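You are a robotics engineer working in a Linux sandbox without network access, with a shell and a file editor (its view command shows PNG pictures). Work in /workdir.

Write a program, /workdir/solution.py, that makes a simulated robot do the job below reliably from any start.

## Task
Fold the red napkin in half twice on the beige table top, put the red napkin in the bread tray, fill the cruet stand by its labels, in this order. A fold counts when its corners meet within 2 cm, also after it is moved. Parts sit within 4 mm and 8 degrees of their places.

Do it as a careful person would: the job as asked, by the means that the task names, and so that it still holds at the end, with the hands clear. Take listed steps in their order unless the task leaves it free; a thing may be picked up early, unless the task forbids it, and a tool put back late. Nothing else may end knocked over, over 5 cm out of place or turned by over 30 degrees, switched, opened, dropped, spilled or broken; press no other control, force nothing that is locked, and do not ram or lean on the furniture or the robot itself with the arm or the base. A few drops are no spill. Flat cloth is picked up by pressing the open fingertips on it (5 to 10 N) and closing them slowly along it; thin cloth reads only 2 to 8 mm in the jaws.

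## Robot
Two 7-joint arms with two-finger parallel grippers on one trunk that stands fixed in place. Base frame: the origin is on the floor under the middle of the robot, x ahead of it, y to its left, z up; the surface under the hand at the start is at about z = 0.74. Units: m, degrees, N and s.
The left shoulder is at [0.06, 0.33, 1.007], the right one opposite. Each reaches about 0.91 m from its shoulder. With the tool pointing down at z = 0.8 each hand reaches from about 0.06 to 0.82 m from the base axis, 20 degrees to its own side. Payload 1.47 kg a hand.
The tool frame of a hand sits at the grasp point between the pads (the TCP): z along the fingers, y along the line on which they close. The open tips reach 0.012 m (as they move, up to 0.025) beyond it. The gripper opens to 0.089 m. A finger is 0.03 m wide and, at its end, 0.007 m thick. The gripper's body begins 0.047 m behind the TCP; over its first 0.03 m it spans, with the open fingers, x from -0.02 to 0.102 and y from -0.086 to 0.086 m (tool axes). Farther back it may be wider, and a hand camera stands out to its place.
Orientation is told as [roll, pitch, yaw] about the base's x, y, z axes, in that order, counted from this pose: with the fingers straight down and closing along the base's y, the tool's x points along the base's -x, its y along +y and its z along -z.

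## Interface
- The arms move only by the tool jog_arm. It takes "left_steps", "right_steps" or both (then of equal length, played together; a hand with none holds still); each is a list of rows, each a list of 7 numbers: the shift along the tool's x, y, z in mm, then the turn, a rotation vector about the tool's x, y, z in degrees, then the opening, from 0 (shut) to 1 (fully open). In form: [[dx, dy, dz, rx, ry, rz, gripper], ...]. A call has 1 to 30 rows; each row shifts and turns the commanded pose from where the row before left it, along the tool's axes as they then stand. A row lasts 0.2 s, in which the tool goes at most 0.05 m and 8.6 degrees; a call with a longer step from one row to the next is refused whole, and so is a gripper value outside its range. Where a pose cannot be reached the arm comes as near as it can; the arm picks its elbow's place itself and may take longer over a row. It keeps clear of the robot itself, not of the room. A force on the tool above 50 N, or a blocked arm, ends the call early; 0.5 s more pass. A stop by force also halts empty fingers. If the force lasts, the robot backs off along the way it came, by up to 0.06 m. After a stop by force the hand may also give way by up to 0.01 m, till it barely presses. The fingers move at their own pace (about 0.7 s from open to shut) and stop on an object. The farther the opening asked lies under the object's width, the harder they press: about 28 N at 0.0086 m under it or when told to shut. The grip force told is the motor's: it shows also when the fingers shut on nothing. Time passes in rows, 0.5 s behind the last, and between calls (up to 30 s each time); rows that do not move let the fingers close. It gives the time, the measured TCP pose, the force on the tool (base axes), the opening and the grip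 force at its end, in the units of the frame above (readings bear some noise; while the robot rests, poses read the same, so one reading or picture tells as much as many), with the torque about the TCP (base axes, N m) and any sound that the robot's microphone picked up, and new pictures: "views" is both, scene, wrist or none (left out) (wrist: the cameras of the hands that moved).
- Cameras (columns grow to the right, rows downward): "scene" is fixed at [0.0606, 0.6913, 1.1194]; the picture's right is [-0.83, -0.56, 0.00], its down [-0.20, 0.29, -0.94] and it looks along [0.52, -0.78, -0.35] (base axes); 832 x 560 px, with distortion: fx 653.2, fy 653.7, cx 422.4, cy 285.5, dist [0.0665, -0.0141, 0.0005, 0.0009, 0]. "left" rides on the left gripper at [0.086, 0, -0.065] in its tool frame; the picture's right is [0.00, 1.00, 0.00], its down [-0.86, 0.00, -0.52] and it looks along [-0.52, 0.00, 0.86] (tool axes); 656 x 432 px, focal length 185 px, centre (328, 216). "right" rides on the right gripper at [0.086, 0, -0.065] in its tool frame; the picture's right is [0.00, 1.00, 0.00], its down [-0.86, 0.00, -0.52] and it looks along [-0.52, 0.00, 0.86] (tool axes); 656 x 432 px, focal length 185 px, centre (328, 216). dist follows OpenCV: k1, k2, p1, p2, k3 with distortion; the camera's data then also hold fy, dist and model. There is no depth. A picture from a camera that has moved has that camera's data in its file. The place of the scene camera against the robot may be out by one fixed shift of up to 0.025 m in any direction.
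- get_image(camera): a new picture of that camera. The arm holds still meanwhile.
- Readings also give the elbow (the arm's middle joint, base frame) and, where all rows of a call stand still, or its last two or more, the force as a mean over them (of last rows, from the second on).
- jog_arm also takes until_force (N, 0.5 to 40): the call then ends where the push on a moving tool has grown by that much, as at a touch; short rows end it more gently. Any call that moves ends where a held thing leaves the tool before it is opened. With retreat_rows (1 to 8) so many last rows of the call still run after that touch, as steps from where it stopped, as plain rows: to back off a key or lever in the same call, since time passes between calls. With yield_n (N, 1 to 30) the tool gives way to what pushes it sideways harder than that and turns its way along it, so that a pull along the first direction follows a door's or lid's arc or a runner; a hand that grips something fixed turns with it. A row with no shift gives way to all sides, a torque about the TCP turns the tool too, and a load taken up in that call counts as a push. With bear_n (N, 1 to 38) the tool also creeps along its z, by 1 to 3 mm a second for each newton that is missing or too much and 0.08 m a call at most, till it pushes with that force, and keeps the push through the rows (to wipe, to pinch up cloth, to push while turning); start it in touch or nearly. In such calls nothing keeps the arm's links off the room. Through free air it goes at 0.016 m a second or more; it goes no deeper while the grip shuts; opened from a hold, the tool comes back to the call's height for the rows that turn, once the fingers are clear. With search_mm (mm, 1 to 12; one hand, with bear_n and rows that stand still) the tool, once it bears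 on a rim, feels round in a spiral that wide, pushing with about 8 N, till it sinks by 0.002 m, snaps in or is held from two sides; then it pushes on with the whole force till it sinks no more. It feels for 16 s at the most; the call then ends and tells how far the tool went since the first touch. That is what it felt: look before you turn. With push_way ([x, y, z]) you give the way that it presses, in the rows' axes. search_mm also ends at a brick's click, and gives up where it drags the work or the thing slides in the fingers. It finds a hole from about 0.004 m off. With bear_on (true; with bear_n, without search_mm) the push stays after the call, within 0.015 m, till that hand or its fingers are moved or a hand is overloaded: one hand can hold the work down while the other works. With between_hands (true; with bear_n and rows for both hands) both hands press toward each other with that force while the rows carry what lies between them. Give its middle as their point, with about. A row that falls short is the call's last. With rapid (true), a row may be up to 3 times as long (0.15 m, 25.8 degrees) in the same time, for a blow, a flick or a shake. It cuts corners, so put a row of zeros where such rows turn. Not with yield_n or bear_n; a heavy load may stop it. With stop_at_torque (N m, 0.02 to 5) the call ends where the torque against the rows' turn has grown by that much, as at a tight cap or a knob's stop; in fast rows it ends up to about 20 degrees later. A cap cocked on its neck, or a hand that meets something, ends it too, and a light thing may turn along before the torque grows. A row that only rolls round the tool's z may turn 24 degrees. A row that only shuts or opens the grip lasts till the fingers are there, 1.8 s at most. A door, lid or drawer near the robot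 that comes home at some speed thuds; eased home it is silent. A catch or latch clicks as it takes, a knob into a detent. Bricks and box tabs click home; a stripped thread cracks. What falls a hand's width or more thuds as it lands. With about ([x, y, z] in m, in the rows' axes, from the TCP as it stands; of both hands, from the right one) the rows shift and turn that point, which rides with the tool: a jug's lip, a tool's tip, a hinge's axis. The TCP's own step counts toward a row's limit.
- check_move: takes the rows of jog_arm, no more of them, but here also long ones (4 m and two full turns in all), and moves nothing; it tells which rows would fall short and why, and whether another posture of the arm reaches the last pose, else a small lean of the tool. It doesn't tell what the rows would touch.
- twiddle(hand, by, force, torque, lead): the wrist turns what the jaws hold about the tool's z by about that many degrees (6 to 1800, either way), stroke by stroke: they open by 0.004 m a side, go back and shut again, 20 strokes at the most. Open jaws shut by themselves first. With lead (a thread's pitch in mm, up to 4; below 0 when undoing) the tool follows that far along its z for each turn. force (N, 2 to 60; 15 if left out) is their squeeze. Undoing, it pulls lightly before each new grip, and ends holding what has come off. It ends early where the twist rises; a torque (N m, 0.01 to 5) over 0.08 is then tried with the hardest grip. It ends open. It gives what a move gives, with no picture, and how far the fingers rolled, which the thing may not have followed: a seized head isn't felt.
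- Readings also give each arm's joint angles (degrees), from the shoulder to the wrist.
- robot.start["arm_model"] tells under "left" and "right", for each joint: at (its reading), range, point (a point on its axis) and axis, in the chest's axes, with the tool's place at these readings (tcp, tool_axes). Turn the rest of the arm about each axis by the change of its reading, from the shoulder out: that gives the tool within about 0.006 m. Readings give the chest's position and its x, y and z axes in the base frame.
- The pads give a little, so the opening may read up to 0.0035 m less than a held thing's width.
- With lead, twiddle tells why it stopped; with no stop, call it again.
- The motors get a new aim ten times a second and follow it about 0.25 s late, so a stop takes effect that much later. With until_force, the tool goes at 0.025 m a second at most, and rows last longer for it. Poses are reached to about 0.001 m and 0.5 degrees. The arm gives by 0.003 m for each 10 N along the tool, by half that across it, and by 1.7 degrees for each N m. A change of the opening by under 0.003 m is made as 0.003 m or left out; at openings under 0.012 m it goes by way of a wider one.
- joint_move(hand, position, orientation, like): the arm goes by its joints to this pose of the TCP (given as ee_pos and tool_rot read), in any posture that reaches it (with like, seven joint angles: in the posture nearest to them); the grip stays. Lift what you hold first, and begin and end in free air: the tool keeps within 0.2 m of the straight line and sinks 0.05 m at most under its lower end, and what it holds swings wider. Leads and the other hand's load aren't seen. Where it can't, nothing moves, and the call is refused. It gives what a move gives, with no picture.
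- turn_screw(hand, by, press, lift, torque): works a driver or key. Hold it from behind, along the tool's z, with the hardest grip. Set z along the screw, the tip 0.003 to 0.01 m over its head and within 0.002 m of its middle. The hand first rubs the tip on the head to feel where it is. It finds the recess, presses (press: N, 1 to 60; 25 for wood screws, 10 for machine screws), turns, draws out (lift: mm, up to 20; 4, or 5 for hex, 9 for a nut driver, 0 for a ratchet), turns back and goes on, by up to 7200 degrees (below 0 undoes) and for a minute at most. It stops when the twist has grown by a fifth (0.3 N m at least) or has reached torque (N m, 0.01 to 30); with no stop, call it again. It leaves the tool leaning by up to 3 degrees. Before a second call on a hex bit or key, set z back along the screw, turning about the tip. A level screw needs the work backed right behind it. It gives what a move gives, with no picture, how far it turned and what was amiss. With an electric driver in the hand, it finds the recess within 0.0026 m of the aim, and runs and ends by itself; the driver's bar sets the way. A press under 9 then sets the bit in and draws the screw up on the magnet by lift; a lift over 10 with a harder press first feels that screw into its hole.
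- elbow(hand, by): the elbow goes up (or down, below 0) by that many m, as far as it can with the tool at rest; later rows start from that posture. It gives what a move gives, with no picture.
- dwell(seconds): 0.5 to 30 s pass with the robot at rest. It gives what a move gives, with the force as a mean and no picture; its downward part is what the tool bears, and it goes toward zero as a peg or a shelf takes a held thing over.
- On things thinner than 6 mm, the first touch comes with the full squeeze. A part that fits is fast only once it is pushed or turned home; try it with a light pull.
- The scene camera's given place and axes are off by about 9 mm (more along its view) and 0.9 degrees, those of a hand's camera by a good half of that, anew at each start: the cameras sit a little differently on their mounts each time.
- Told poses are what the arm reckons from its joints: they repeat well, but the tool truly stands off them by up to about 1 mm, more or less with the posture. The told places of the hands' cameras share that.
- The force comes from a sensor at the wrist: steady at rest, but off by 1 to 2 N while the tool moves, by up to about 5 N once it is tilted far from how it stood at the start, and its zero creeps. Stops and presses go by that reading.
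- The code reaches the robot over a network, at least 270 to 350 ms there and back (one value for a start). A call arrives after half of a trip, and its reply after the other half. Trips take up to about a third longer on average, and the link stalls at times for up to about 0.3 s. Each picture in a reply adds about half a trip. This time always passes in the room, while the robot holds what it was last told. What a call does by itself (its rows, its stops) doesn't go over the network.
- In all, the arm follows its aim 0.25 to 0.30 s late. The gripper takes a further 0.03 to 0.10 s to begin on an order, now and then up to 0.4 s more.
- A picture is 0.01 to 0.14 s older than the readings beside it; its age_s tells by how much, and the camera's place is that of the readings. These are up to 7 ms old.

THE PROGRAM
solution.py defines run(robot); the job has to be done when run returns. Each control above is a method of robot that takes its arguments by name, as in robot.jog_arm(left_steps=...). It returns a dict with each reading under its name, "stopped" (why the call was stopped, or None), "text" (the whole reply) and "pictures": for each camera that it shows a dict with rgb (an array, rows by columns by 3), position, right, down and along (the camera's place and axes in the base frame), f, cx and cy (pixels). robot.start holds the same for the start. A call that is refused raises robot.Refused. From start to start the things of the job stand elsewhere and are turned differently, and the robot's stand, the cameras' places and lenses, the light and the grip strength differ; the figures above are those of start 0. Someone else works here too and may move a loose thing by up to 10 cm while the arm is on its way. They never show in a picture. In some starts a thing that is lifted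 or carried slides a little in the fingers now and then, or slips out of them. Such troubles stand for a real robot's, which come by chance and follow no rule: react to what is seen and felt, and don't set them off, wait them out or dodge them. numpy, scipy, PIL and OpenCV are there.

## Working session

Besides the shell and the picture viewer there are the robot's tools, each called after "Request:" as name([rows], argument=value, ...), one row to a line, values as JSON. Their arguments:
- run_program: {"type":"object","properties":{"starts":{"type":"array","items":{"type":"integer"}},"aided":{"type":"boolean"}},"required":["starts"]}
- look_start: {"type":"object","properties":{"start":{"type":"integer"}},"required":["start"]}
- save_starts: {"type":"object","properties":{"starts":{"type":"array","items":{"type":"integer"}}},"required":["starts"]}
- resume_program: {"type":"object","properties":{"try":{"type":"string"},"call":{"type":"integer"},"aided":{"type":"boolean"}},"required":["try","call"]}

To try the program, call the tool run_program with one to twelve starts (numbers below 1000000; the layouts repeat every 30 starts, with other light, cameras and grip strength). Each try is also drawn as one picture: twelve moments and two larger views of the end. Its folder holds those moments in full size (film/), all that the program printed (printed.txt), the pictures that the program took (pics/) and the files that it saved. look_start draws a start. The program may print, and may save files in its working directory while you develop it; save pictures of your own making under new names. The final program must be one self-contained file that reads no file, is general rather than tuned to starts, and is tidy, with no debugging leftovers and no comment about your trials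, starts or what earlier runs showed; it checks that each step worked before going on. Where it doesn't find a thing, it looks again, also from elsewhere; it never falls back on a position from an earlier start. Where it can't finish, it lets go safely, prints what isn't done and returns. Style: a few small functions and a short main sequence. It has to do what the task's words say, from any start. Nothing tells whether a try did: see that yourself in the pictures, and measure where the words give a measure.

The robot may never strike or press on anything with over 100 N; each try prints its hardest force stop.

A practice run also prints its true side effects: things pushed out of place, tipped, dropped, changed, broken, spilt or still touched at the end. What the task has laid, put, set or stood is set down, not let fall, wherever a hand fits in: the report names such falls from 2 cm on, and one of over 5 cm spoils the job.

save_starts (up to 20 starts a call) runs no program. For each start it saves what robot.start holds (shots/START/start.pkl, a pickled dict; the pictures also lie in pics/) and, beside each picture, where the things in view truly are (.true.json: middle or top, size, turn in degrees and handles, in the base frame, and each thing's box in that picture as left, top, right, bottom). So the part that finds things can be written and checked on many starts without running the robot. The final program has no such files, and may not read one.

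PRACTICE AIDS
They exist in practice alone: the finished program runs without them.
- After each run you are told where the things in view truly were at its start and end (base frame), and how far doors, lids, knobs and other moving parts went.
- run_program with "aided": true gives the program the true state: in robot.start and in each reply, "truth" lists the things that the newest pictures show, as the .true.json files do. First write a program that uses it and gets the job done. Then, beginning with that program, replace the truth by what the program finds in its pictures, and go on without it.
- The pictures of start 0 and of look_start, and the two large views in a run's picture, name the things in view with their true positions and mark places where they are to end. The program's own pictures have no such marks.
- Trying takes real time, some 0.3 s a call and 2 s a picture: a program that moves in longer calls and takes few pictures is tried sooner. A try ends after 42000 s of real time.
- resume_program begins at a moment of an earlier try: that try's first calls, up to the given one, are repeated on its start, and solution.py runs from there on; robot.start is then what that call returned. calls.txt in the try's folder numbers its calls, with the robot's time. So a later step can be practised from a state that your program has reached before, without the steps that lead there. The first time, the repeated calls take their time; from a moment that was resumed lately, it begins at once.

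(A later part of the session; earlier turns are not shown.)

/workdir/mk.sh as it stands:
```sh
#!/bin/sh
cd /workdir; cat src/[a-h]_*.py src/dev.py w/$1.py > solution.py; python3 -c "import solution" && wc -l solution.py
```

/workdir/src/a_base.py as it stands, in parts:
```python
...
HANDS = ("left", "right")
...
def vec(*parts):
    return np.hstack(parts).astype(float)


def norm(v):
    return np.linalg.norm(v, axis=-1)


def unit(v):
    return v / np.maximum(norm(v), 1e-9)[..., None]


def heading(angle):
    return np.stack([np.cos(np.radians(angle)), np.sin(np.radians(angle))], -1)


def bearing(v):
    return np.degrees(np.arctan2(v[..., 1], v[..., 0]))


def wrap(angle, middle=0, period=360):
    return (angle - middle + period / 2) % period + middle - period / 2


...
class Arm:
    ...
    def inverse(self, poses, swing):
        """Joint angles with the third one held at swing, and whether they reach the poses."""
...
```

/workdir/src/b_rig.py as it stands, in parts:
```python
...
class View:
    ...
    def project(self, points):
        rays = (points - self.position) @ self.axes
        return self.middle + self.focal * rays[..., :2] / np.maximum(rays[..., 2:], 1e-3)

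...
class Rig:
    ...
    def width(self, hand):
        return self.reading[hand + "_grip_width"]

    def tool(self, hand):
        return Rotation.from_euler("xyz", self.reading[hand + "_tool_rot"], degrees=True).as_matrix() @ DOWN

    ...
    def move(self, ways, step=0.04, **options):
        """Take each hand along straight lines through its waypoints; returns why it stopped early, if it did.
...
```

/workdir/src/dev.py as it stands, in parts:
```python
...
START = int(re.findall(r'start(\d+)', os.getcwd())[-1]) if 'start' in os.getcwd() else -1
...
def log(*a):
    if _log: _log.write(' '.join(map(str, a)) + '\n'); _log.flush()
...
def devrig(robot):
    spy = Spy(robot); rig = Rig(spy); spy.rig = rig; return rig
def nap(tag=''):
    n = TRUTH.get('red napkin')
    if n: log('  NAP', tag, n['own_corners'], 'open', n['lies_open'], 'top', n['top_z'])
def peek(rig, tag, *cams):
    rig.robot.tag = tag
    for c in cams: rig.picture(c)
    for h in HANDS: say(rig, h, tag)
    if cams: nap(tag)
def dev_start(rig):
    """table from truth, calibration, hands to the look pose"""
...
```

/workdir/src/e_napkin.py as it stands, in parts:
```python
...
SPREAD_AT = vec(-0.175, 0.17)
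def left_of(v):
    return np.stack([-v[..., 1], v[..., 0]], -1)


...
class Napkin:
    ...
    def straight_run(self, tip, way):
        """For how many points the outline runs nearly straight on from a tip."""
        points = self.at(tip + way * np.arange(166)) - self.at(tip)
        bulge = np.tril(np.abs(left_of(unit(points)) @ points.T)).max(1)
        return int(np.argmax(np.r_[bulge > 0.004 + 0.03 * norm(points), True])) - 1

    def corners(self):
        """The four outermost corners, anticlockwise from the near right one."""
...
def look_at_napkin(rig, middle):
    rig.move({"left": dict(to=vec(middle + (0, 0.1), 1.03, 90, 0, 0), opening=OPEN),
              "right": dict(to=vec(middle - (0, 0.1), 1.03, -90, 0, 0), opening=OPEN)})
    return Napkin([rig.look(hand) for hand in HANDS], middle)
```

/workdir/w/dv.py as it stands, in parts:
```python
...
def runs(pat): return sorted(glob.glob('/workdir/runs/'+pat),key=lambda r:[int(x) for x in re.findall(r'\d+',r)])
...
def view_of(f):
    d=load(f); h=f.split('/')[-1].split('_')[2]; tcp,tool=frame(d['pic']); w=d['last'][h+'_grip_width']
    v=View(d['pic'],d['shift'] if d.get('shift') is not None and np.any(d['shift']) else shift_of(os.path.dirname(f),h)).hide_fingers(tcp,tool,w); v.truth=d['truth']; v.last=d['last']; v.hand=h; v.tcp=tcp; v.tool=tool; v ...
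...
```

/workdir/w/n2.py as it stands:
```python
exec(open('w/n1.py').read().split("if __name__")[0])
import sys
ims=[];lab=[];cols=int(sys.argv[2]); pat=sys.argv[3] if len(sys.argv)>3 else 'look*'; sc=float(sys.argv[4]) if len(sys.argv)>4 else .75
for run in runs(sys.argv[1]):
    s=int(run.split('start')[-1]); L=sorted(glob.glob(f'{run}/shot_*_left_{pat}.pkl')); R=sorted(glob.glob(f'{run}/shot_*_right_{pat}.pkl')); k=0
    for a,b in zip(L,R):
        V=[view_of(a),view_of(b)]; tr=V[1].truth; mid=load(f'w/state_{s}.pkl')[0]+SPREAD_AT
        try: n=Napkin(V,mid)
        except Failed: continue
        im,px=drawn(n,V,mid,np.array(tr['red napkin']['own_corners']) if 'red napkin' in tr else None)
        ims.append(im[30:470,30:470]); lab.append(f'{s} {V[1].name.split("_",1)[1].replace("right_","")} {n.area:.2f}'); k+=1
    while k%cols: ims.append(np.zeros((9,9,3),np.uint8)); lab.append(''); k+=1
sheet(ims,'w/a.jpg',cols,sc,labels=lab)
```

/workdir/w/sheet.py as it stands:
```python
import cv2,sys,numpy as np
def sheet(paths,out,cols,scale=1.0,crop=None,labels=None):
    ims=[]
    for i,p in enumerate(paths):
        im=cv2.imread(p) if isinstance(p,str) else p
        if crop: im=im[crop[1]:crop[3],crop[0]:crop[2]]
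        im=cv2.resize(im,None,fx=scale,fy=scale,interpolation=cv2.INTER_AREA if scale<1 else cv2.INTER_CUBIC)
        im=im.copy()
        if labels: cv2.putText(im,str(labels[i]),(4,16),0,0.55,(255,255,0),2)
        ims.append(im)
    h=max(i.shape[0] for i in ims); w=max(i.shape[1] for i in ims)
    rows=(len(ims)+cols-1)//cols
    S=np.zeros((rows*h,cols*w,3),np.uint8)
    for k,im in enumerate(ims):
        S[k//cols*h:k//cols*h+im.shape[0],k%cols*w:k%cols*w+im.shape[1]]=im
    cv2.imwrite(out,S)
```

View /workdir/w/a.jpg

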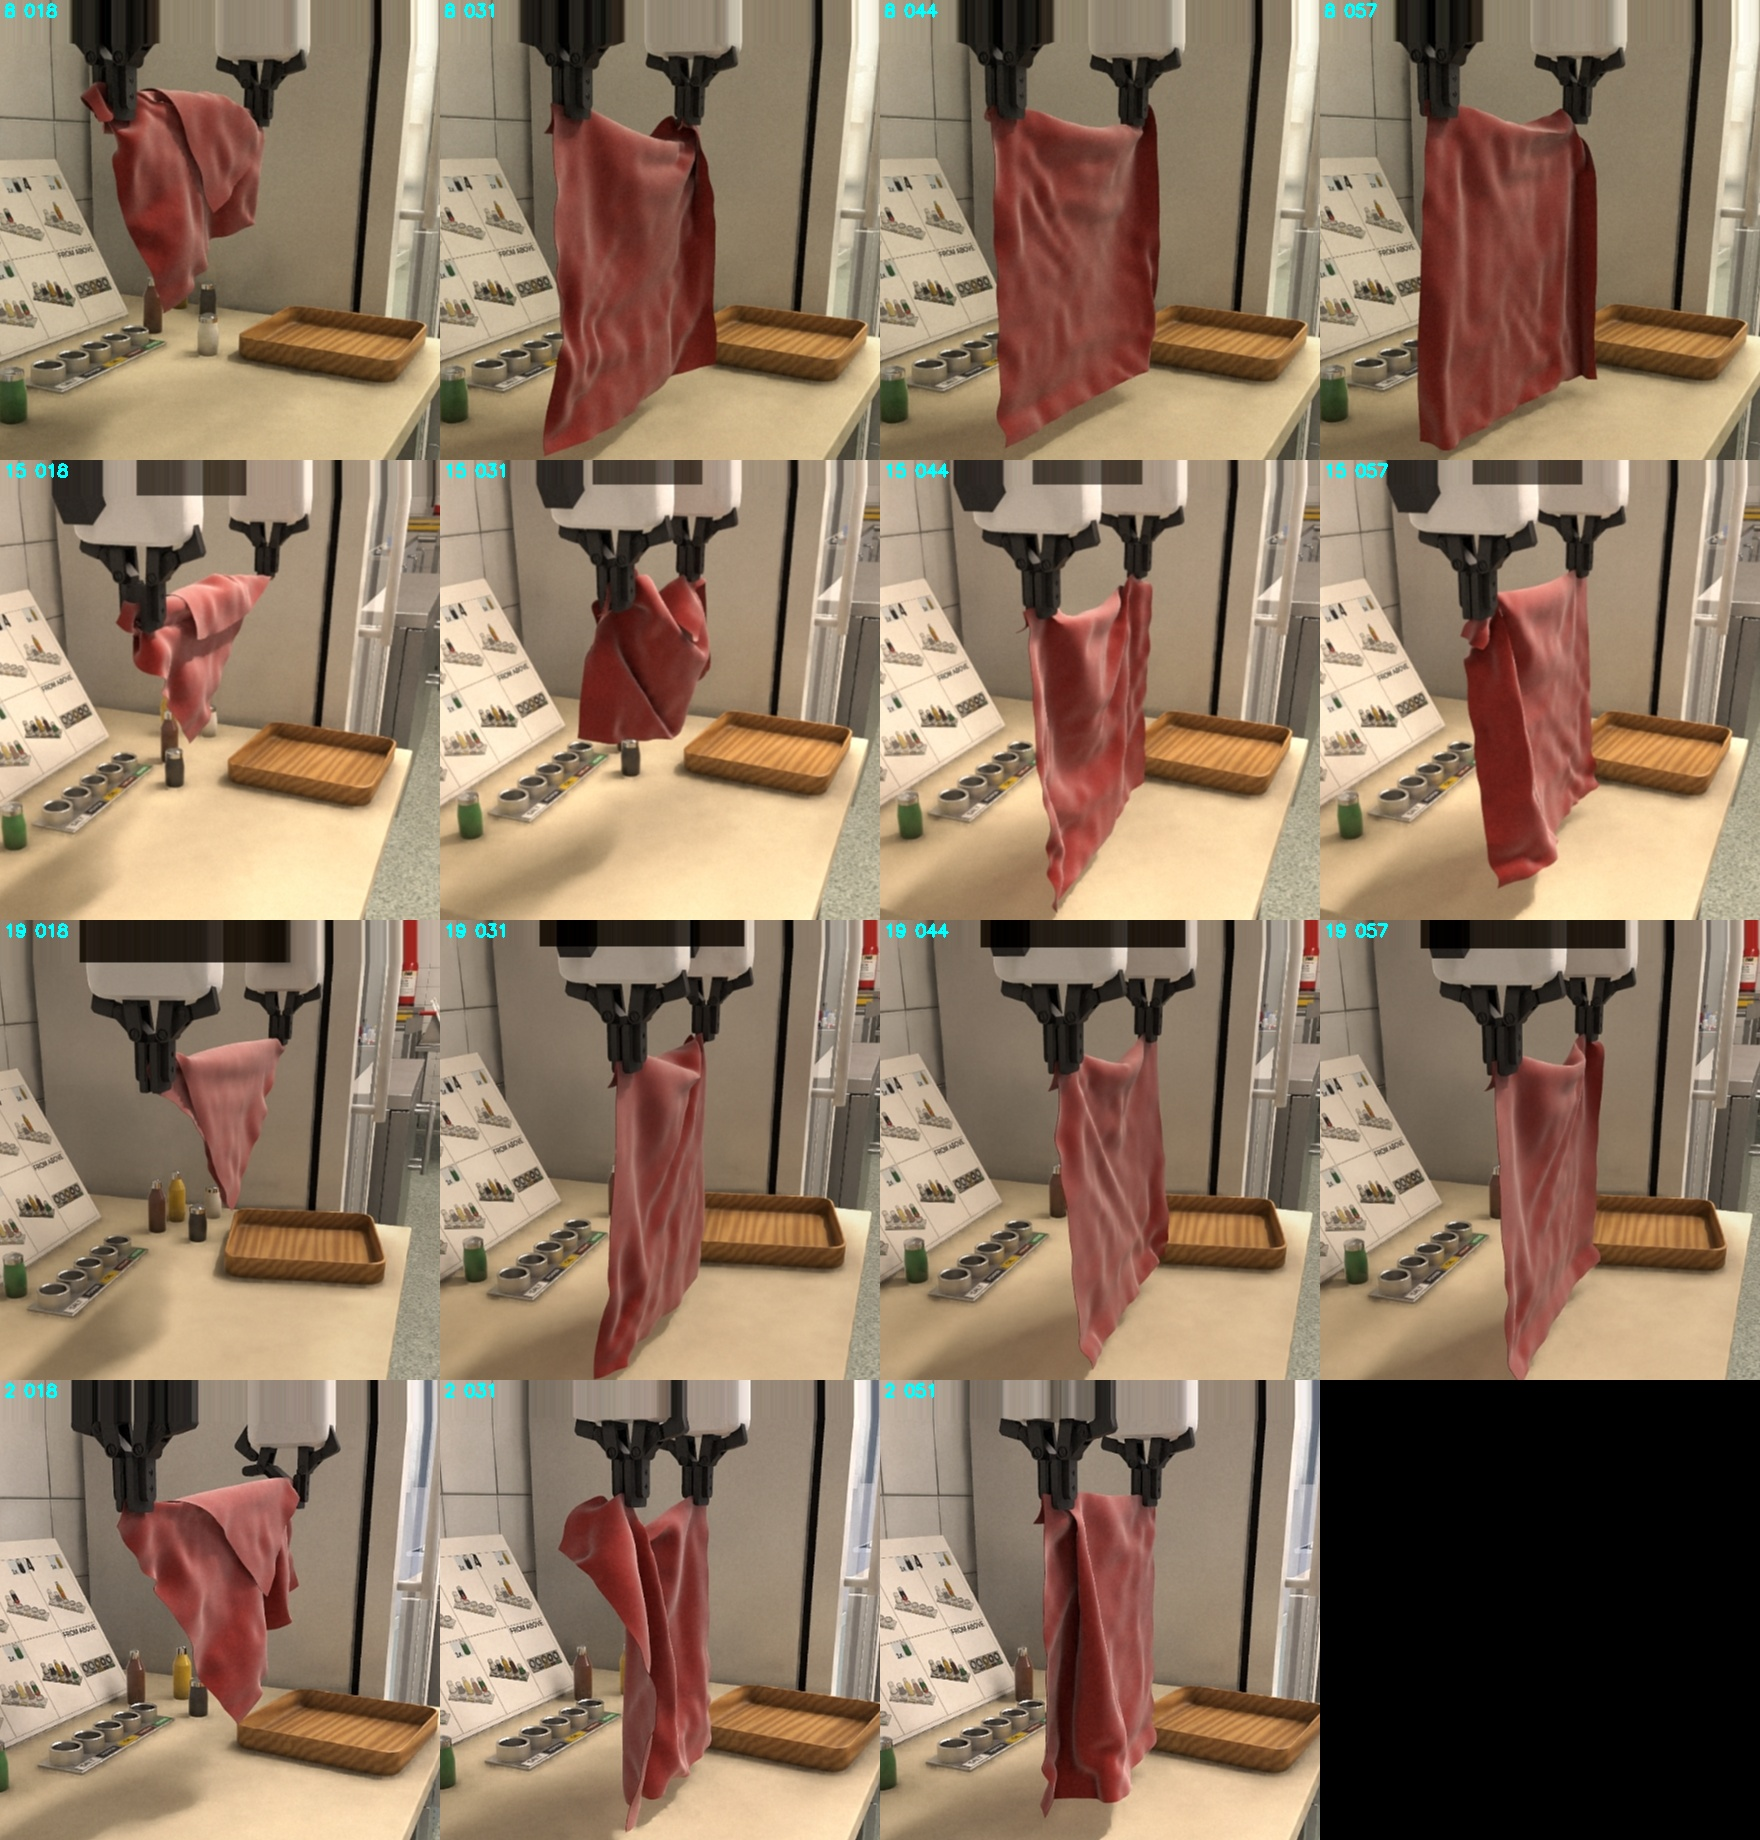

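```bash
cd /workdir; cat > src/f_cloth.py <<'E'


# ---------------------------------------------------------------- handling the napkin

BITE, PINCH_WIDTH, INSET = 0.024, 0.036, 0.013
PINCH_Z, LAY_Z, HANG_Z = 0.766, 0.768, 1.085
SWEEP = 0.008


def in_reach(arm, point, spin, level=False):
    """The hand's pose there with the least lean that the arm needs; level keeps both fingertips equally low."""
    way = heading(spin) if level else unit(point[:2] - arm.shoulder[:2])
    leans = np.outer([0, 8, -8, 15, -15, 22, -22, 30, -30, 38, -38, 45, -45], way)
    poses = np.c_[np.tile(vec(point, spin), (len(leans), 1)), leans]
    reached = arm.inverse(poses, 0)[1]
    return poses[reached.argmax()] if reached.any() else None


def hand_spin(arm, at, axis, turn, goal):
    """A spin along this axis that leaves the wrist room to turn on by turn on its way to goal."""
    outward = bearing(np.array([at, goal]) - arm.shoulder[:2])
    spins = wrap(axis + vec(0, 180), outward[0])
    strain = np.maximum(np.abs(spins - outward[0]), np.abs(spins + turn - outward[1]))
    return spins[(np.maximum(strain, 158) - arm.sign * np.sin(np.radians(spins + turn))).argmin()]


def pinch(rig, poses):
    """Pinch up the cloth at each hand's pose and lift it a little; tells whether all hands hold it."""
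    rig.move({hand: [dict(to=pose + (0, 0, 0.08, 0, 0, 0), opening=PINCH_WIDTH), dict(to=pose, rows=3)]
              for hand, pose in poses.items()}, step=0.048)
    rig.move({hand: dict(opening=0, rows=6) for hand in poses}, bear_n=7)
    rig.move({hand: dict(by=(0, 0, 0.03)) for hand in poses})
    return all(rig.width(hand) > 0.0006 for hand in poses)


def let_go(rig, hands, way):
    """Ease the grip and slide off along way, which rolls the pinched hem out flat."""
    if SWEEP:
        rig.move({hand: dict(opening=SWEEP) for hand in hands})
        rig.move({hand: [dict(by=vec(0.045 * way, 0), rows=6), dict(by=vec(0.01 * way, 0.06), opening=0.04, rows=3)] for hand in hands})
    else:
        rig.move({hand: [dict(opening=0.04, rows=4), dict(rows=2), dict(by=(0, 0, 0.08), opening=0.06, rows=4)] for hand in hands})


def pick_pair(napkin, fresh):
    """Two places on the outline to lift the napkin by, each with its outward way; whether a hem joins them."""
    tips, angles = napkin.tips(), napkin.angles(12)
    hems = []
    for tip, way in itertools.product(tips, (-1, 1)):
        count = napkin.straight_run(tip, way)
        end = min(tip + way * np.arange(max(count - 20, 0), count + 1), key=lambda i: angles[i % len(angles)])
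        length, ends = norm(napkin.at(end) - napkin.at(tip)), napkin.at(np.array([tip, end]))
        square = np.minimum(np.abs(angles[np.array([tip, end]) % len(angles)] - 90), 60)
        if length > 0.17 and not fresh:
            hems.append((1.5 * length + ends[:, 0].max() + 0.3 * ends[:, 0].min() - square @ (0.002, 0.001), tip, end, way))
    if hems:
        _, tip, end, way = max(hems)
        along = unit(napkin.at(end) - napkin.at(tip))
        inward = way * left_of(along) * (BITE - PINCH_WIDTH / 2)
        return [(napkin.at(tip + way * 6) + inward, -along), (napkin.at(end - way * 6) + inward, along)], True
    pair = max(itertools.combinations(tips, 2),
               key=lambda ab: norm(napkin.at(ab[0]) - napkin.at(ab[1])) - 0.001 * np.maximum(angles[list(ab)], 90).sum())
    outward = [unit(napkin.at(tip) - napkin.at(tip + vec(-12, 12).astype(int)).mean(0)) for tip in pair]
    return [(napkin.at(tip) - 0.012 * out, out) for tip, out in zip(pair, outward)], False


def shake_out(rig, napkin, middle, fresh):
    """Lift the napkin by two places, let it hang, and lay it down towards the robot."""
    pair, hem = pick_pair(napkin, fresh)
    pair.sort(key=lambda spot: -spot[0] @ (0.2, 1))
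    line, span = bearing(pair[0][0] - pair[1][0]), norm(pair[0][0] - pair[1][0])
    poses, spins = {}, {}
    for hand, (at, out) in zip(HANDS, pair):
        arm = rig.arms[hand]
        turn = wrap(90 * arm.sign - bearing(out), 90 - line)
        spin = hand_spin(arm, at, bearing(out), turn, middle + (-0.15, 0.15 * arm.sign))
        poses[hand], spins[hand] = in_reach(arm, vec(at, PINCH_Z), spin, level=True), spin + turn
    log('pair', hem, 'span', round(span, 3), poses)

    def carry(span, *stops):
        return rig.move({hand: [dict(to=in_reach(arm, vec(middle + (x, span / 2 * arm.sign), z), spins[hand]), rows=rows)
                                for x, z, rows in stops] for hand, arm in rig.arms.items()}, step=0.048)

    held = pinch(rig, poses); peek(rig, 'pinched', *(HANDS if hem else []))
    if not held:
        return rig.move({hand: [dict(opening=0.04, rows=4), dict(by=(0, 0, 0.08))] for hand in HANDS})
    if hem:
        carry(span + 0.004, (0.1, 1.0, 1), (0.15, HANG_Z, 3), (0.15, HANG_Z, 2), (-0.11, LAY_Z + 0.02, 12), (-0.13, LAY_Z, 2))
    else:
        carry(span + 0.03, (0, 1.0, 1))
        rig.move({"left": dict(by=(0, 0.04, 0)), "right": dict(by=(0, 0, 0))})
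        rig.move({"right": dict(by=(0, span - 0.39, 0))}, until_force=3)
        span = min(norm(rig.pose("left")[:2] - rig.pose("right")[:2]) - 0.01, 0.3)
        carry(span, (0.13, 1.03, 1), (-0.09, LAY_Z + 0.02, 10), (-0.11, LAY_Z, 2))
    peek(rig, 'laid', *(HANDS if hem else []))
    let_go(rig, HANDS, vec(-1, 0))
E
cat > w/x2.py <<'E'
BITE,PINCH_WIDTH,SWEEP={19:(.036,.036,.008),49:(.024,.036,.008),15:(.016,.028,.008),45:(.024,.036,0),8:(.016,.028,0),38:(.024,.024,.014)}.get(START,(.024,.036,.008))
def run(robot):
    rig=devrig(robot); spy=rig.robot
    try:
        T=dev_start(rig); mid=T+SPREAD_AT
        for k in range(5):
            spy.tag=f'look{k}'; n=look_at_napkin(rig,mid); log('ROUND',k,'call',spy.calls,'area',round(n.area,2),n.corners().round(3).tolist()); nap()
            if k==4: break
            shake_out(rig,n,mid,k==0)
    except Exception: log(traceback.format_exc())
E
./mk.sh x2
```

```text
729 solution.py
```

Request:
run_program(starts=[19,49,15,45,8,38], aided=true)

```text
start 19: the program ran to its end; ended at 110 s after 38 calls; force stops 2, the hardest at 50 N; side effects: none; picture: runs/009_start19/film.png
truly, at the start (base frame, m): red napkin middle [0.511, 0.116, 0.758], its own corners [[0.42, 0.214, 0.748], [0.493, 0.136, 0.741], [0.626, 0.076, 0.741], [0.464, 0.164, 0.783]], 23% lying open; beige table top top [0.61, -0.05, 0.74], turned -90.0 degrees; set basket top [0.39, -0.221, 0.744], turned -79.0 degrees; salt cellar middle [0.583, -0.351, 0.771], turned 50.0 degrees; pepper pot middle [0.57, -0.226, 0.771], turned 49.0 degrees; oil cruet middle [0.64, -0.311, 0.787], turned 97.0 degrees; vinegar cruet middle [0.652, -0.246, 0.787], turned 121.0 degrees; herb shaker middle [0.739, 0.066, 0.771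], turned 113.0 degrees; cruet stand middle [0.662, -0.02, 0.752], turned -90.0 degrees; bread tray middle [0.39, -0.221, 0.757], turned -79.0 degrees
truly, at the end (base frame, m): red napkin middle [0.505, 0.12, 0.755], its own corners [[0.401, 0.228, 0.765], [0.493, 0.137, 0.741], [0.624, 0.076, 0.741], [0.46, 0.163, 0.775]], 27% lying open; beige table top top [0.61, -0.05, 0.74], turned -90.0 degrees; set basket top [0.39, -0.221, 0.744], turned -79.0 degrees; salt cellar middle [0.583, -0.351, 0.771], turned 50.0 degrees; pepper pot middle [0.57, -0.226, 0.771], turned 49.0 degrees; oil cruet middle [0.64, -0.311, 0.787], turned 97.0 degrees; vinegar cruet middle [0.652, -0.246, 0.787], turned 121.0 degrees; herb shaker middle [0.739, 0.066, 0.771], turned 113.0 degrees; cruet stand middle [0.659, -0.004, 0.752], turned -90.0 degrees; bread tray middle [0.39, -0.221, 0.757], turned -79.0 degrees
truly, parts that move: dough mixer guard turns from 0 (shut) to 80 (open) degrees: 0 at the start, 0 to 0 on the way, 0 at the end; dough mixer speed dial turns from 0 (shut) to 120 (open) degrees: 0 at the start, 0 to 0 on the way, 0 at the end

start 49: the program ran to its end; ended at 105 s after 38 calls; force stops 0; side effects: none; picture: runs/009_start49/film.png
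truly, at the start (base frame, m): red napkin middle [0.511, 0.116, 0.758], its own corners [[0.42, 0.214, 0.748], [0.493, 0.136, 0.741], [0.626, 0.076, 0.741], [0.464, 0.164, 0.783]], 23% lying open; beige table top top [0.61, -0.05, 0.74], turned -90.0 degrees; set basket top [0.39, -0.221, 0.744], turned -79.0 degrees; salt cellar middle [0.583, -0.351, 0.771], turned 50.0 degrees; pepper pot middle [0.57, -0.226, 0.771], turned 49.0 degrees; oil cruet middle [0.64, -0.311, 0.787], turned 97.0 degrees; vinegar cruet middle [0.652, -0.246, 0.787], turned 121.0 degrees; herb shaker middle [0.739, 0.066, 0.771], turned 113.0 degrees; bread tray middle [0.39, -0.221, 0.757], turned -79.0 degrees; cruet stand middle [0.662, -0.02, 0.752], turned -90.0 degrees
truly, at the end (base frame, m): red napkin middle [0.499, 0.12, 0.755], its own corners [[0.412, 0.247, 0.747], [0.49, 0.137, 0.741], [0.624, 0.081, 0.741], [0.451, 0.158, 0.778]], 27% lying open; beige table top top [0.61, -0.05, 0.74], turned -90.0 degrees; set basket top [0.39, -0.221, 0.744], turned -79.0 degrees; salt cellar middle [0.583, -0.351, 0.771], turned 50.0 degrees; pepper pot middle [0.57, -0.226, 0.771], turned 49.0 degrees; oil cruet middle [0.64, -0.311, 0.787], turned 97.0 degrees; vinegar cruet middle [0.652, -0.246, 0.787], turned 121.0 degrees; herb shaker middle [0.739, 0.066, 0.771], turned 113.0 degrees; cruet stand middle [0.659, -0.008, 0.752], turned -90.0 degrees; bread tray middle [0.39, -0.221, 0.757], turned -79.0 degrees
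truly, parts that move: dough mixer guard turns from 0 (shut) to 80 (open) degrees: 0 at the start, 0 to 0 on the way, 0 at the end; dough mixer speed dial turns from 0 (shut) to 120 (open) degrees: 0 at the start, 0 to 0 on the way, 0 at the end

start 15: the program ran to its end; ended at 111 s after 49 calls; force stops 0; side effects: none; picture: runs/009_start15/film.png
truly, at the start (base frame, m): red napkin middle [0.494, 0.176, 0.758], its own corners [[0.4, 0.266, 0.759], [0.472, 0.192, 0.741], [0.584, 0.123, 0.741], [0.462, 0.236, 0.772]], 22% lying open; beige table top top [0.66, 0.05, 0.74], turned -90.0 degrees; set basket top [0.427, -0.15, 0.744], turned -93.0 degrees; salt cellar middle [0.653, -0.237, 0.771], turned -123.0 degrees; pepper pot middle [0.619, -0.002, 0.771], turned 119.0 degrees; oil cruet middle [0.724, -0.211, 0.787], turned -72.0 degrees; vinegar cruet middle [0.668, -0.09, 0.787], turned 39.0 degrees; herb shaker middle [0.733, 0.26, 0.771], turned 95.0 degrees; bread tray middle [0.427, -0.15, 0.757], turned -93.0 degrees; cruet stand middle [0.712, 0.08, 0.752], turned -90.0 degrees; drinks fridge door middle [0.43, -0.637, 0.956], turned to 0.0 degrees (shut 0.0, open 112.0)
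truly, at the end (base frame, m): red napkin middle [0.412, 0.212, 0.744], its own corners [[0.342, 0.427, 0.739], [0.603, 0.27, 0.75], [0.448, -0.019, 0.741], [0.443, 0.206, 0.741]], 69% lying open; beige table top top [0.66, 0.05, 0.74], turned -90.0 degrees; set basket top [0.427, -0.15, 0.744], turned -93.0 degrees; salt cellar middle [0.653, -0.237, 0.771], turned -123.0 degrees; pepper pot middle [0.619, -0.002, 0.771], turned 119.0 degrees; oil cruet middle [0.724, -0.211, 0.787], turned -72.0 degrees; vinegar cruet middle [0.668, -0.09, 0.787], turned 39.0 degrees; herb shaker middle [0.733, 0.26, 0.771], turned 95.0 degrees; cruet stand middle [0.712, 0.08, 0.752], turned -90.0 degrees; bread tray middle [0.427, -0.15, 0.757], turned -93.0 degrees
truly, parts that move: drinks fridge door turns from 0 (shut) to 112 (open) degrees: 0 at the start, 0 to 0 on the way, 0 at the end; dough mixer guard turns from 0 (shut) to 80 (open) degrees: 0 at the start, 0 to 0 on the way, 0 at the end; dough mixer speed dial turns from 0 (shut) to 120 (open) degrees: 0 at the start, 0 to 0 on the way, 0 at the end

start 45: the program ran to its end; ended at 154 s after 57 calls; force stops 1, the hardest at 63 N; side effects: none; picture: runs/009_start45/film.png
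truly, at the start (base frame, m): red napkin middle [0.494, 0.176, 0.758], its own corners [[0.4, 0.266, 0.759], [0.472, 0.192, 0.741], [0.584, 0.122, 0.741], [0.462, 0.236, 0.772]], 22% lying open; beige table top top [0.66, 0.05, 0.74], turned -90.0 degrees; set basket top [0.427, -0.15, 0.744], turned -93.0 degrees; salt cellar middle [0.652, -0.237, 0.771], turned -123.0 degrees; pepper pot middle [0.619, -0.003, 0.771], turned 119.0 degrees; oil cruet middle [0.724, -0.211, 0.787], turned -72.0 degrees; vinegar cruet middle [0.668, -0.09, 0.787], turned 39.0 degrees; herb shaker middle [0.733, 0.26, 0.771], turned 95.0 degrees; drinks fridge door middle [0.43, -0.638, 0.956], turned to 0.0 degrees (shut 0.0, open 112.0); drink can middle [0.619, -0.64, 0.852], turned -90.0 degrees; drink can middle [0.62, -0.548, 0.852], turned -92.0 degrees; drink can middle [0.617, -0.46, 0.852], turned -91.0 degrees; drink can middle [0.699, -0.55, 0.852], turned -92.0 degrees; drink can middle [0.7, -0.642, 0.852], turned -92.0 degrees; cruet stand middle [0.712, 0.08, 0.752], turned -90.0 degrees; bread tray middle [0.427, -0.15, 0.757], turned -93.0 degrees
truly, at the end (base frame, m): red napkin middle [0.44, 0.252, 0.748], its own corners [[0.427, 0.359, 0.749], [0.452, 0.329, 0.779], [0.374, 0.04, 0.744], [0.628, 0.216, 0.741]], 50% lying open; beige table top top [0.66, 0.05, 0.74], turned -90.0 degrees; set basket top [0.427, -0.15, 0.744], turned -93.0 degrees; salt cellar middle [0.652, -0.237, 0.771], turned -123.0 degrees; pepper pot middle [0.619, -0.003, 0.771], turned 119.0 degrees; oil cruet middle [0.724, -0.211, 0.787], turned -72.0 degrees; vinegar cruet middle [0.668, -0.09, 0.787], turned 39.0 degrees; herb shaker middle [0.733, 0.26, 0.771], turned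 95.0 degrees; cruet stand middle [0.712, 0.08, 0.752], turned -90.0 degrees; bread tray middle [0.427, -0.15, 0.757], turned -93.0 degrees
truly, parts that move: drinks fridge door turns from 0 (shut) to 112 (open) degrees: 0 at the start, 0 to 0 on the way, 0 at the end; dough mixer guard turns from 0 (shut) to 80 (open) degrees: 0 at the start, 0 to 0 on the way, 0 at the end; dough mixer speed dial turns from 0 (shut) to 120 (open) degrees: 0 at the start, 0 to 0 on the way, 0 at the end

start 8: the program ran to its end; ended at 105 s after 51 calls; force stops 0; side effects: none; picture: runs/009_start8/film.png
truly, at the start (base frame, m): red napkin middle [0.452, 0.065, 0.76], its own corners [[0.389, 0.176, 0.745], [0.433, 0.081, 0.74], [0.526, 0.013, 0.741], [0.428, 0.127, 0.794]], 22% lying open; beige table top top [0.66, -0.05, 0.74], turned -90.0 degrees; set basket top [0.44, -0.25, 0.744], turned -90.0 degrees; salt cellar middle [0.601, -0.137, 0.771], turned -137.0 degrees; pepper pot middle [0.712, -0.348, 0.771], turned 23.0 degrees; oil cruet middle [0.783, -0.368, 0.787], turned -87.0 degrees; vinegar cruet middle [0.735, -0.198, 0.787], turned 29.0 degrees; herb shaker middle [0.675, 0.195, 0.771], turned 3.0 degrees; bread tray middle [0.44, -0.25, 0.757], turned -90.0 degrees; cruet stand middle [0.712, -0.02, 0.752], turned -90.0 degrees
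truly, at the end (base frame, m): red napkin middle [0.506, 0.122, 0.742], its own corners [[0.666, 0.298, 0.741], [0.371, 0.263, 0.766], [0.396, -0.029, 0.749], [0.666, -0.024, 0.741]], 87% lying open; beige table top top [0.66, -0.05, 0.74], turned -90.0 degrees; set basket top [0.44, -0.25, 0.744], turned -90.0 degrees; salt cellar middle [0.601, -0.137, 0.771], turned -137.0 degrees; pepper pot middle [0.712, -0.348, 0.771], turned 23.0 degrees; oil cruet middle [0.783, -0.368, 0.787], turned -87.0 degrees; vinegar cruet middle [0.735, -0.198, 0.787], turned 29.0 degrees; herb shaker middle [0.675, 0.195, 0.771], turned 3.0 degrees; cruet stand middle [0.712, -0.02, 0.752], turned -90.0 degrees; bread tray middle [0.44, -0.25, 0.757], turned -90.0 degrees
truly, parts that move: dough mixer guard turns from 0 (shut) to 80 (open) degrees: 0 at the start, 0 to 0 on the way, 0 at the end; dough mixer speed dial turns from 0 (shut) to 120 (open) degrees: 0 at the start, 0 to 0 on the way, 0 at the end

start 38: the program ran to its end; ended at 168 s after 56 calls; force stops 0; side effects: none; picture: runs/009_start38/film.png
truly, at the start (base frame, m): red napkin middle [0.452, 0.065, 0.76], its own corners [[0.389, 0.176, 0.745], [0.433, 0.081, 0.74], [0.526, 0.013, 0.741], [0.428, 0.127, 0.794]], 22% lying open; beige table top top [0.66, -0.05, 0.74], turned -90.0 degrees; set basket top [0.44, -0.25, 0.744], turned -90.0 degrees; salt cellar middle [0.601, -0.137, 0.771], turned -137.0 degrees; pepper pot middle [0.712, -0.348, 0.771], turned 23.0 degrees; oil cruet middle [0.783, -0.368, 0.787], turned -87.0 degrees; vinegar cruet middle [0.735, -0.198, 0.787], turned 29.0 degrees; herb shaker middle [0.675, 0.195, 0.771], turned 3.0 degrees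; bread tray middle [0.44, -0.25, 0.757], turned -90.0 degrees
truly, at the end (base frame, m): red napkin middle [0.482, 0.134, 0.746], its own corners [[0.327, 0.28, 0.756], [0.354, -0.02, 0.757], [0.588, 0.033, 0.741], [0.584, 0.274, 0.741]], 66% lying open; beige table top top [0.66, -0.05, 0.74], turned -90.0 degrees; set basket top [0.421, -0.236, 0.744], turned -89.0 degrees; salt cellar middle [0.601, -0.137, 0.771], turned -137.0 degrees; pepper pot middle [0.712, -0.348, 0.771], turned 23.0 degrees; oil cruet middle [0.783, -0.368, 0.787], turned -87.0 degrees; vinegar cruet middle [0.735, -0.198, 0.787], turned 29.0 degrees; herb shaker middle [0.675, 0.195, 0.771], turned 3.0 degrees; cruet stand middle [0.712, -0.02, 0.752], turned -90.0 degrees; bread tray middle [0.421, -0.236, 0.757], turned -89.0 degrees
truly, parts that move: dough mixer guard turns from 0 (shut) to 80 (open) degrees: 0 at the start, 0 to 0 on the way, 0 at the end; dough mixer speed dial turns from 0 (shut) to 120 (open) degrees: 0 at the start, 0 to 0 on the way, 0 at the end
```

```bash
cd /workdir; python3 w/n2.py '009*' 5 'look*' .7; for s in 8 38 15 45 19 49; do echo == $s; grep -h '^pair\| pinched \|STOP' runs/009_start$s/log.txt | awk '/^pair/{printf "\n%s %s ",$2,$4} /pinched/{printf "%s %s z%s ",$2,$NF,$9} /STOP/{printf "[%s %s %s %s %s %s %s %s %s] ",$1,$7,$8,$9,$10,$11,$12,$13,$14}'; echo; done
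```

```text
== 8

False 0.201 t32.0 0.0028 z0.792 t32.0 0.0024 z0.793 [#16 2 (right hand): the force on the tool] 
True 0.261 t59.9 0.0016 z0.793 t59.9 0.0016 z0.793 pinched 0.78 z[0.469, 
True 0.287 t81.4 0.0 z0.79 t81.4 0.0016 z0.791 pinched 0.775 z[0.387, 
True 0.298 t96.6 0.0 z0.791 t96.6 0.0016 z0.79 pinched 0.778 z[0.396, 
== 38

False 0.201 t32.3 0.0023 z0.793 t32.3 0.002 z0.794 [#16 3 (right hand): the force on the tool] 
True 0.295 t64.8 0.0 z0.791 t64.8 0.0017 z0.793 pinched 0.777 z[0.424, 
True 0.297 t108.2 0.002 z0.791 t108.2 0.0319 z0.8 pinched 0.782 z[0.444, 
False 0.284 t145.4 0.002 z0.792 t145.4 0.0017 z0.793 [#50 1 (right hand): the force on the tool] 
== 15

False 0.204 t32.9 0.0024 z0.793 t32.9 0.002 z0.797 [#16 2 (right hand): the force on the tool] 
True 0.299 t67.3 0.002 z0.792 t67.3 0.0 z0.791 pinched 0.78 z[0.419, 
True 0.301 [#34 1 (right hand): the held thing left the] t85.5 0.0015 z0.792 t85.5 0.0 z0.792 pinched 0.783 z[0.439, 
True 0.292 t102.4 0.0015 z0.792 t102.4 0.0 z0.792 pinched 0.78 z[0.448, 
== 45

False 0.187 t29.7 0.0024 z0.794 t29.7 0.0019 z0.791 [#18 5 (right hand): the force on the tool] 
False 0.328 t75.7 0.0016 z0.793 t75.7 0.0024 z0.791 
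True 0.154 t111.5 0.0019 z0.794 t111.5 0.0016 z0.792 pinched 0.787 z[0.341, [#40 13 (left hand): the force on the tool] 
False 0.277 t136.4 0.0083 z0.793 t136.4 0.0019 z0.789 [#52 1 (right hand): the force on the tool] 
== 19

False 0.223 t29.8 0.0019 z0.792 t29.8 0.0 z0.792 
False 0.232 [#18 18 (right hand): the force on the tool] t52.5 0.0024 z0.792 t52.5 0.0 z0.795 
False 0.233 [#25 19 (right hand): the force on the tool] t79.5 0.0024 z0.792 t79.5 0.0 z0.792 
False 0.239 t101.2 0.0019 z0.791 t101.2 0.0 z0.793 
== 49

False 0.223 t34.1 0.003 z0.791 t34.1 0.0 z0.795 
False 0.219 t51.9 0.003 z0.792 t51.9 0.0 z0.789 
False 0.215 t79.1 0.0033 z0.793 t79.1 0.0 z0.792 
False 0.232 t97.1 0.003 z0.791 t97.1 0.0 z0.796 
```

View /workdir/w/a.jpg

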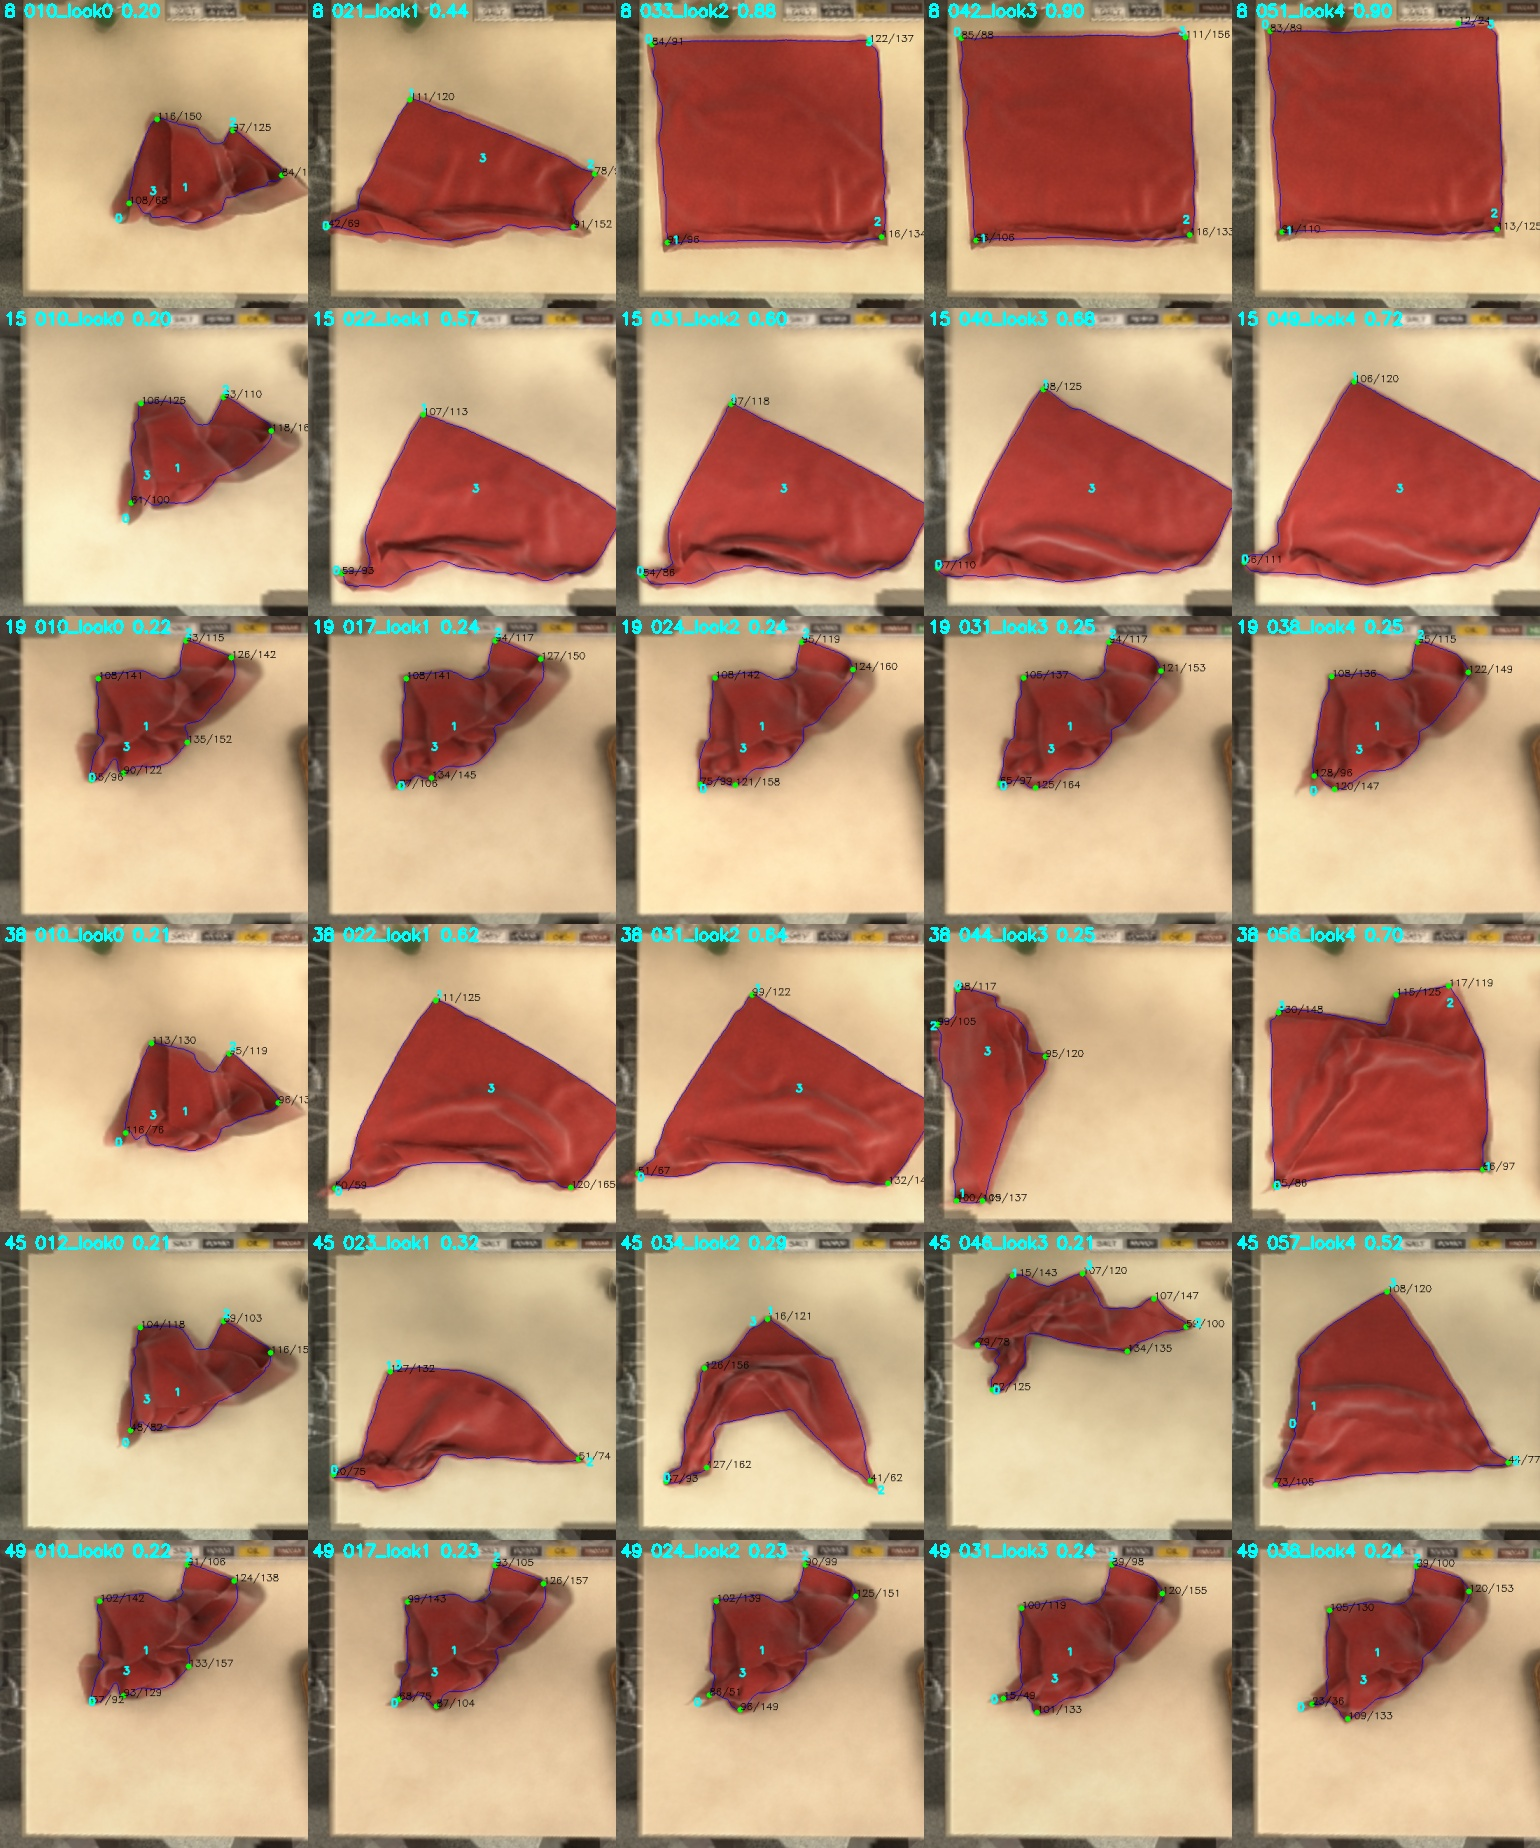

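```bash
cd /workdir; cat > w/n3.py <<'E'
exec(open('w/dv.py').read())
import sys
ims=[];lab=[]
for run in runs(sys.argv[1]):
    for pat in sys.argv[3:]:
      for f in sorted(glob.glob(f'{run}/shot_{pat}.pkl')):
        v=view_of(f); u=v.project(v.tcp+.02*v.tool[:,2])
        ims.append(cv2.getRectSubPix(v.rgb[...,::-1].astype(np.uint8).copy(),(190,170),(float(u[0]),float(u[1]-35)))); lab.append(v.name+f" {v.last[v.hand+'_grip_width']}")
sheet(ims,'w/a.jpg',int(sys.argv[2]),1.6,labels=lab)
E
python3 w/n3.py '009*' 6 '*pinched' '*laid'; grep -A4 'pair True' runs/009_start45/log.txt | cut -c1-220;  grep -B1 -A6 '#40' runs/009_start45/log.txt | cut -c1-220
```

```text
pair True span 0.154 {'left': array([ 0.506,  0.13 ,  0.766, 17.343,  0.   ,  0.   ]), 'right': array([ 0.359,  0.085,  0.766, 17.343,  0.   ,  0.   ])}
#39 t111.5 wall1095 pinched left [ 0.503  0.136  0.794 15.698  0.583 -1.706] q [  1.  19.  23. 126. -10.  35.  46.] F [-6.4, 14.6, -0.1] w 0.0019
#39 t111.5 wall1095 pinched right [ 0.366  0.077  0.792 13.997 -0.581  1.504] q [ 40.  22.  13. 120.  -6.  37.  42.] F [6.8, -14.2, -0.1] w 0.0016
  NAP pinched [[0.368, 0.368, 0.744], [0.59, 0.185, 0.742], [0.341, 0.058, 0.778], [0.58, 0.236, 0.741]] open 0.31 top 0.787
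  #40 t115.8 STOP stopped in row 13 (left hand): the force on the tool passed its limit at 63 N (the reading
  NAP pinched [[0.368, 0.368, 0.744], [0.59, 0.185, 0.742], [0.341, 0.058, 0.778], [0.58, 0.236, 0.741]] open 0.31 top 0.787
  #40 t115.8 STOP stopped in row 13 (left hand): the force on the tool passed its limit at 63 N (the reading
#42 t115.8 wall1163 laid left [ 0.57   0.284  0.994 84.83   3.41   2.203] q [ -3.   4.  10. 108.  -4.  64.  93.] F [-2.5, 2.3, -5.0] w 0.0019
#42 t115.8 wall1163 laid right [ 0.578  0.137  0.978 83.918 -0.378  3.057] q [ 37.  61.  20.  22. -15.  96. -39.] F [-1.3, -2.0, -7.2] w 0.0016
  NAP laid [[0.475, 0.339, 0.742], [0.629, 0.318, 0.916], [0.583, 0.107, 0.973], [0.652, 0.212, 0.741]] open 0.16 top 0.992
ROUND 3 call 46 area 0.21 [[0.57, 0.065], [0.608, 0.106], [0.62, 0.33], [0.479, 0.341]]
  NAP  [[0.475, 0.342, 0.745], [0.642, 0.316, 0.755], [0.571, 0.054, 0.742], [0.653, 0.21, 0.741]] open 0.23 top 0.796
pair False span 0.277 {'left': array([  0.549,   0.353,   0.766, 115.179,  -0.   ,   0.   ]), 'right': array([   0.572,    0.077,    0.766, -101.375,   -0.   ,   -0.   ])}
```

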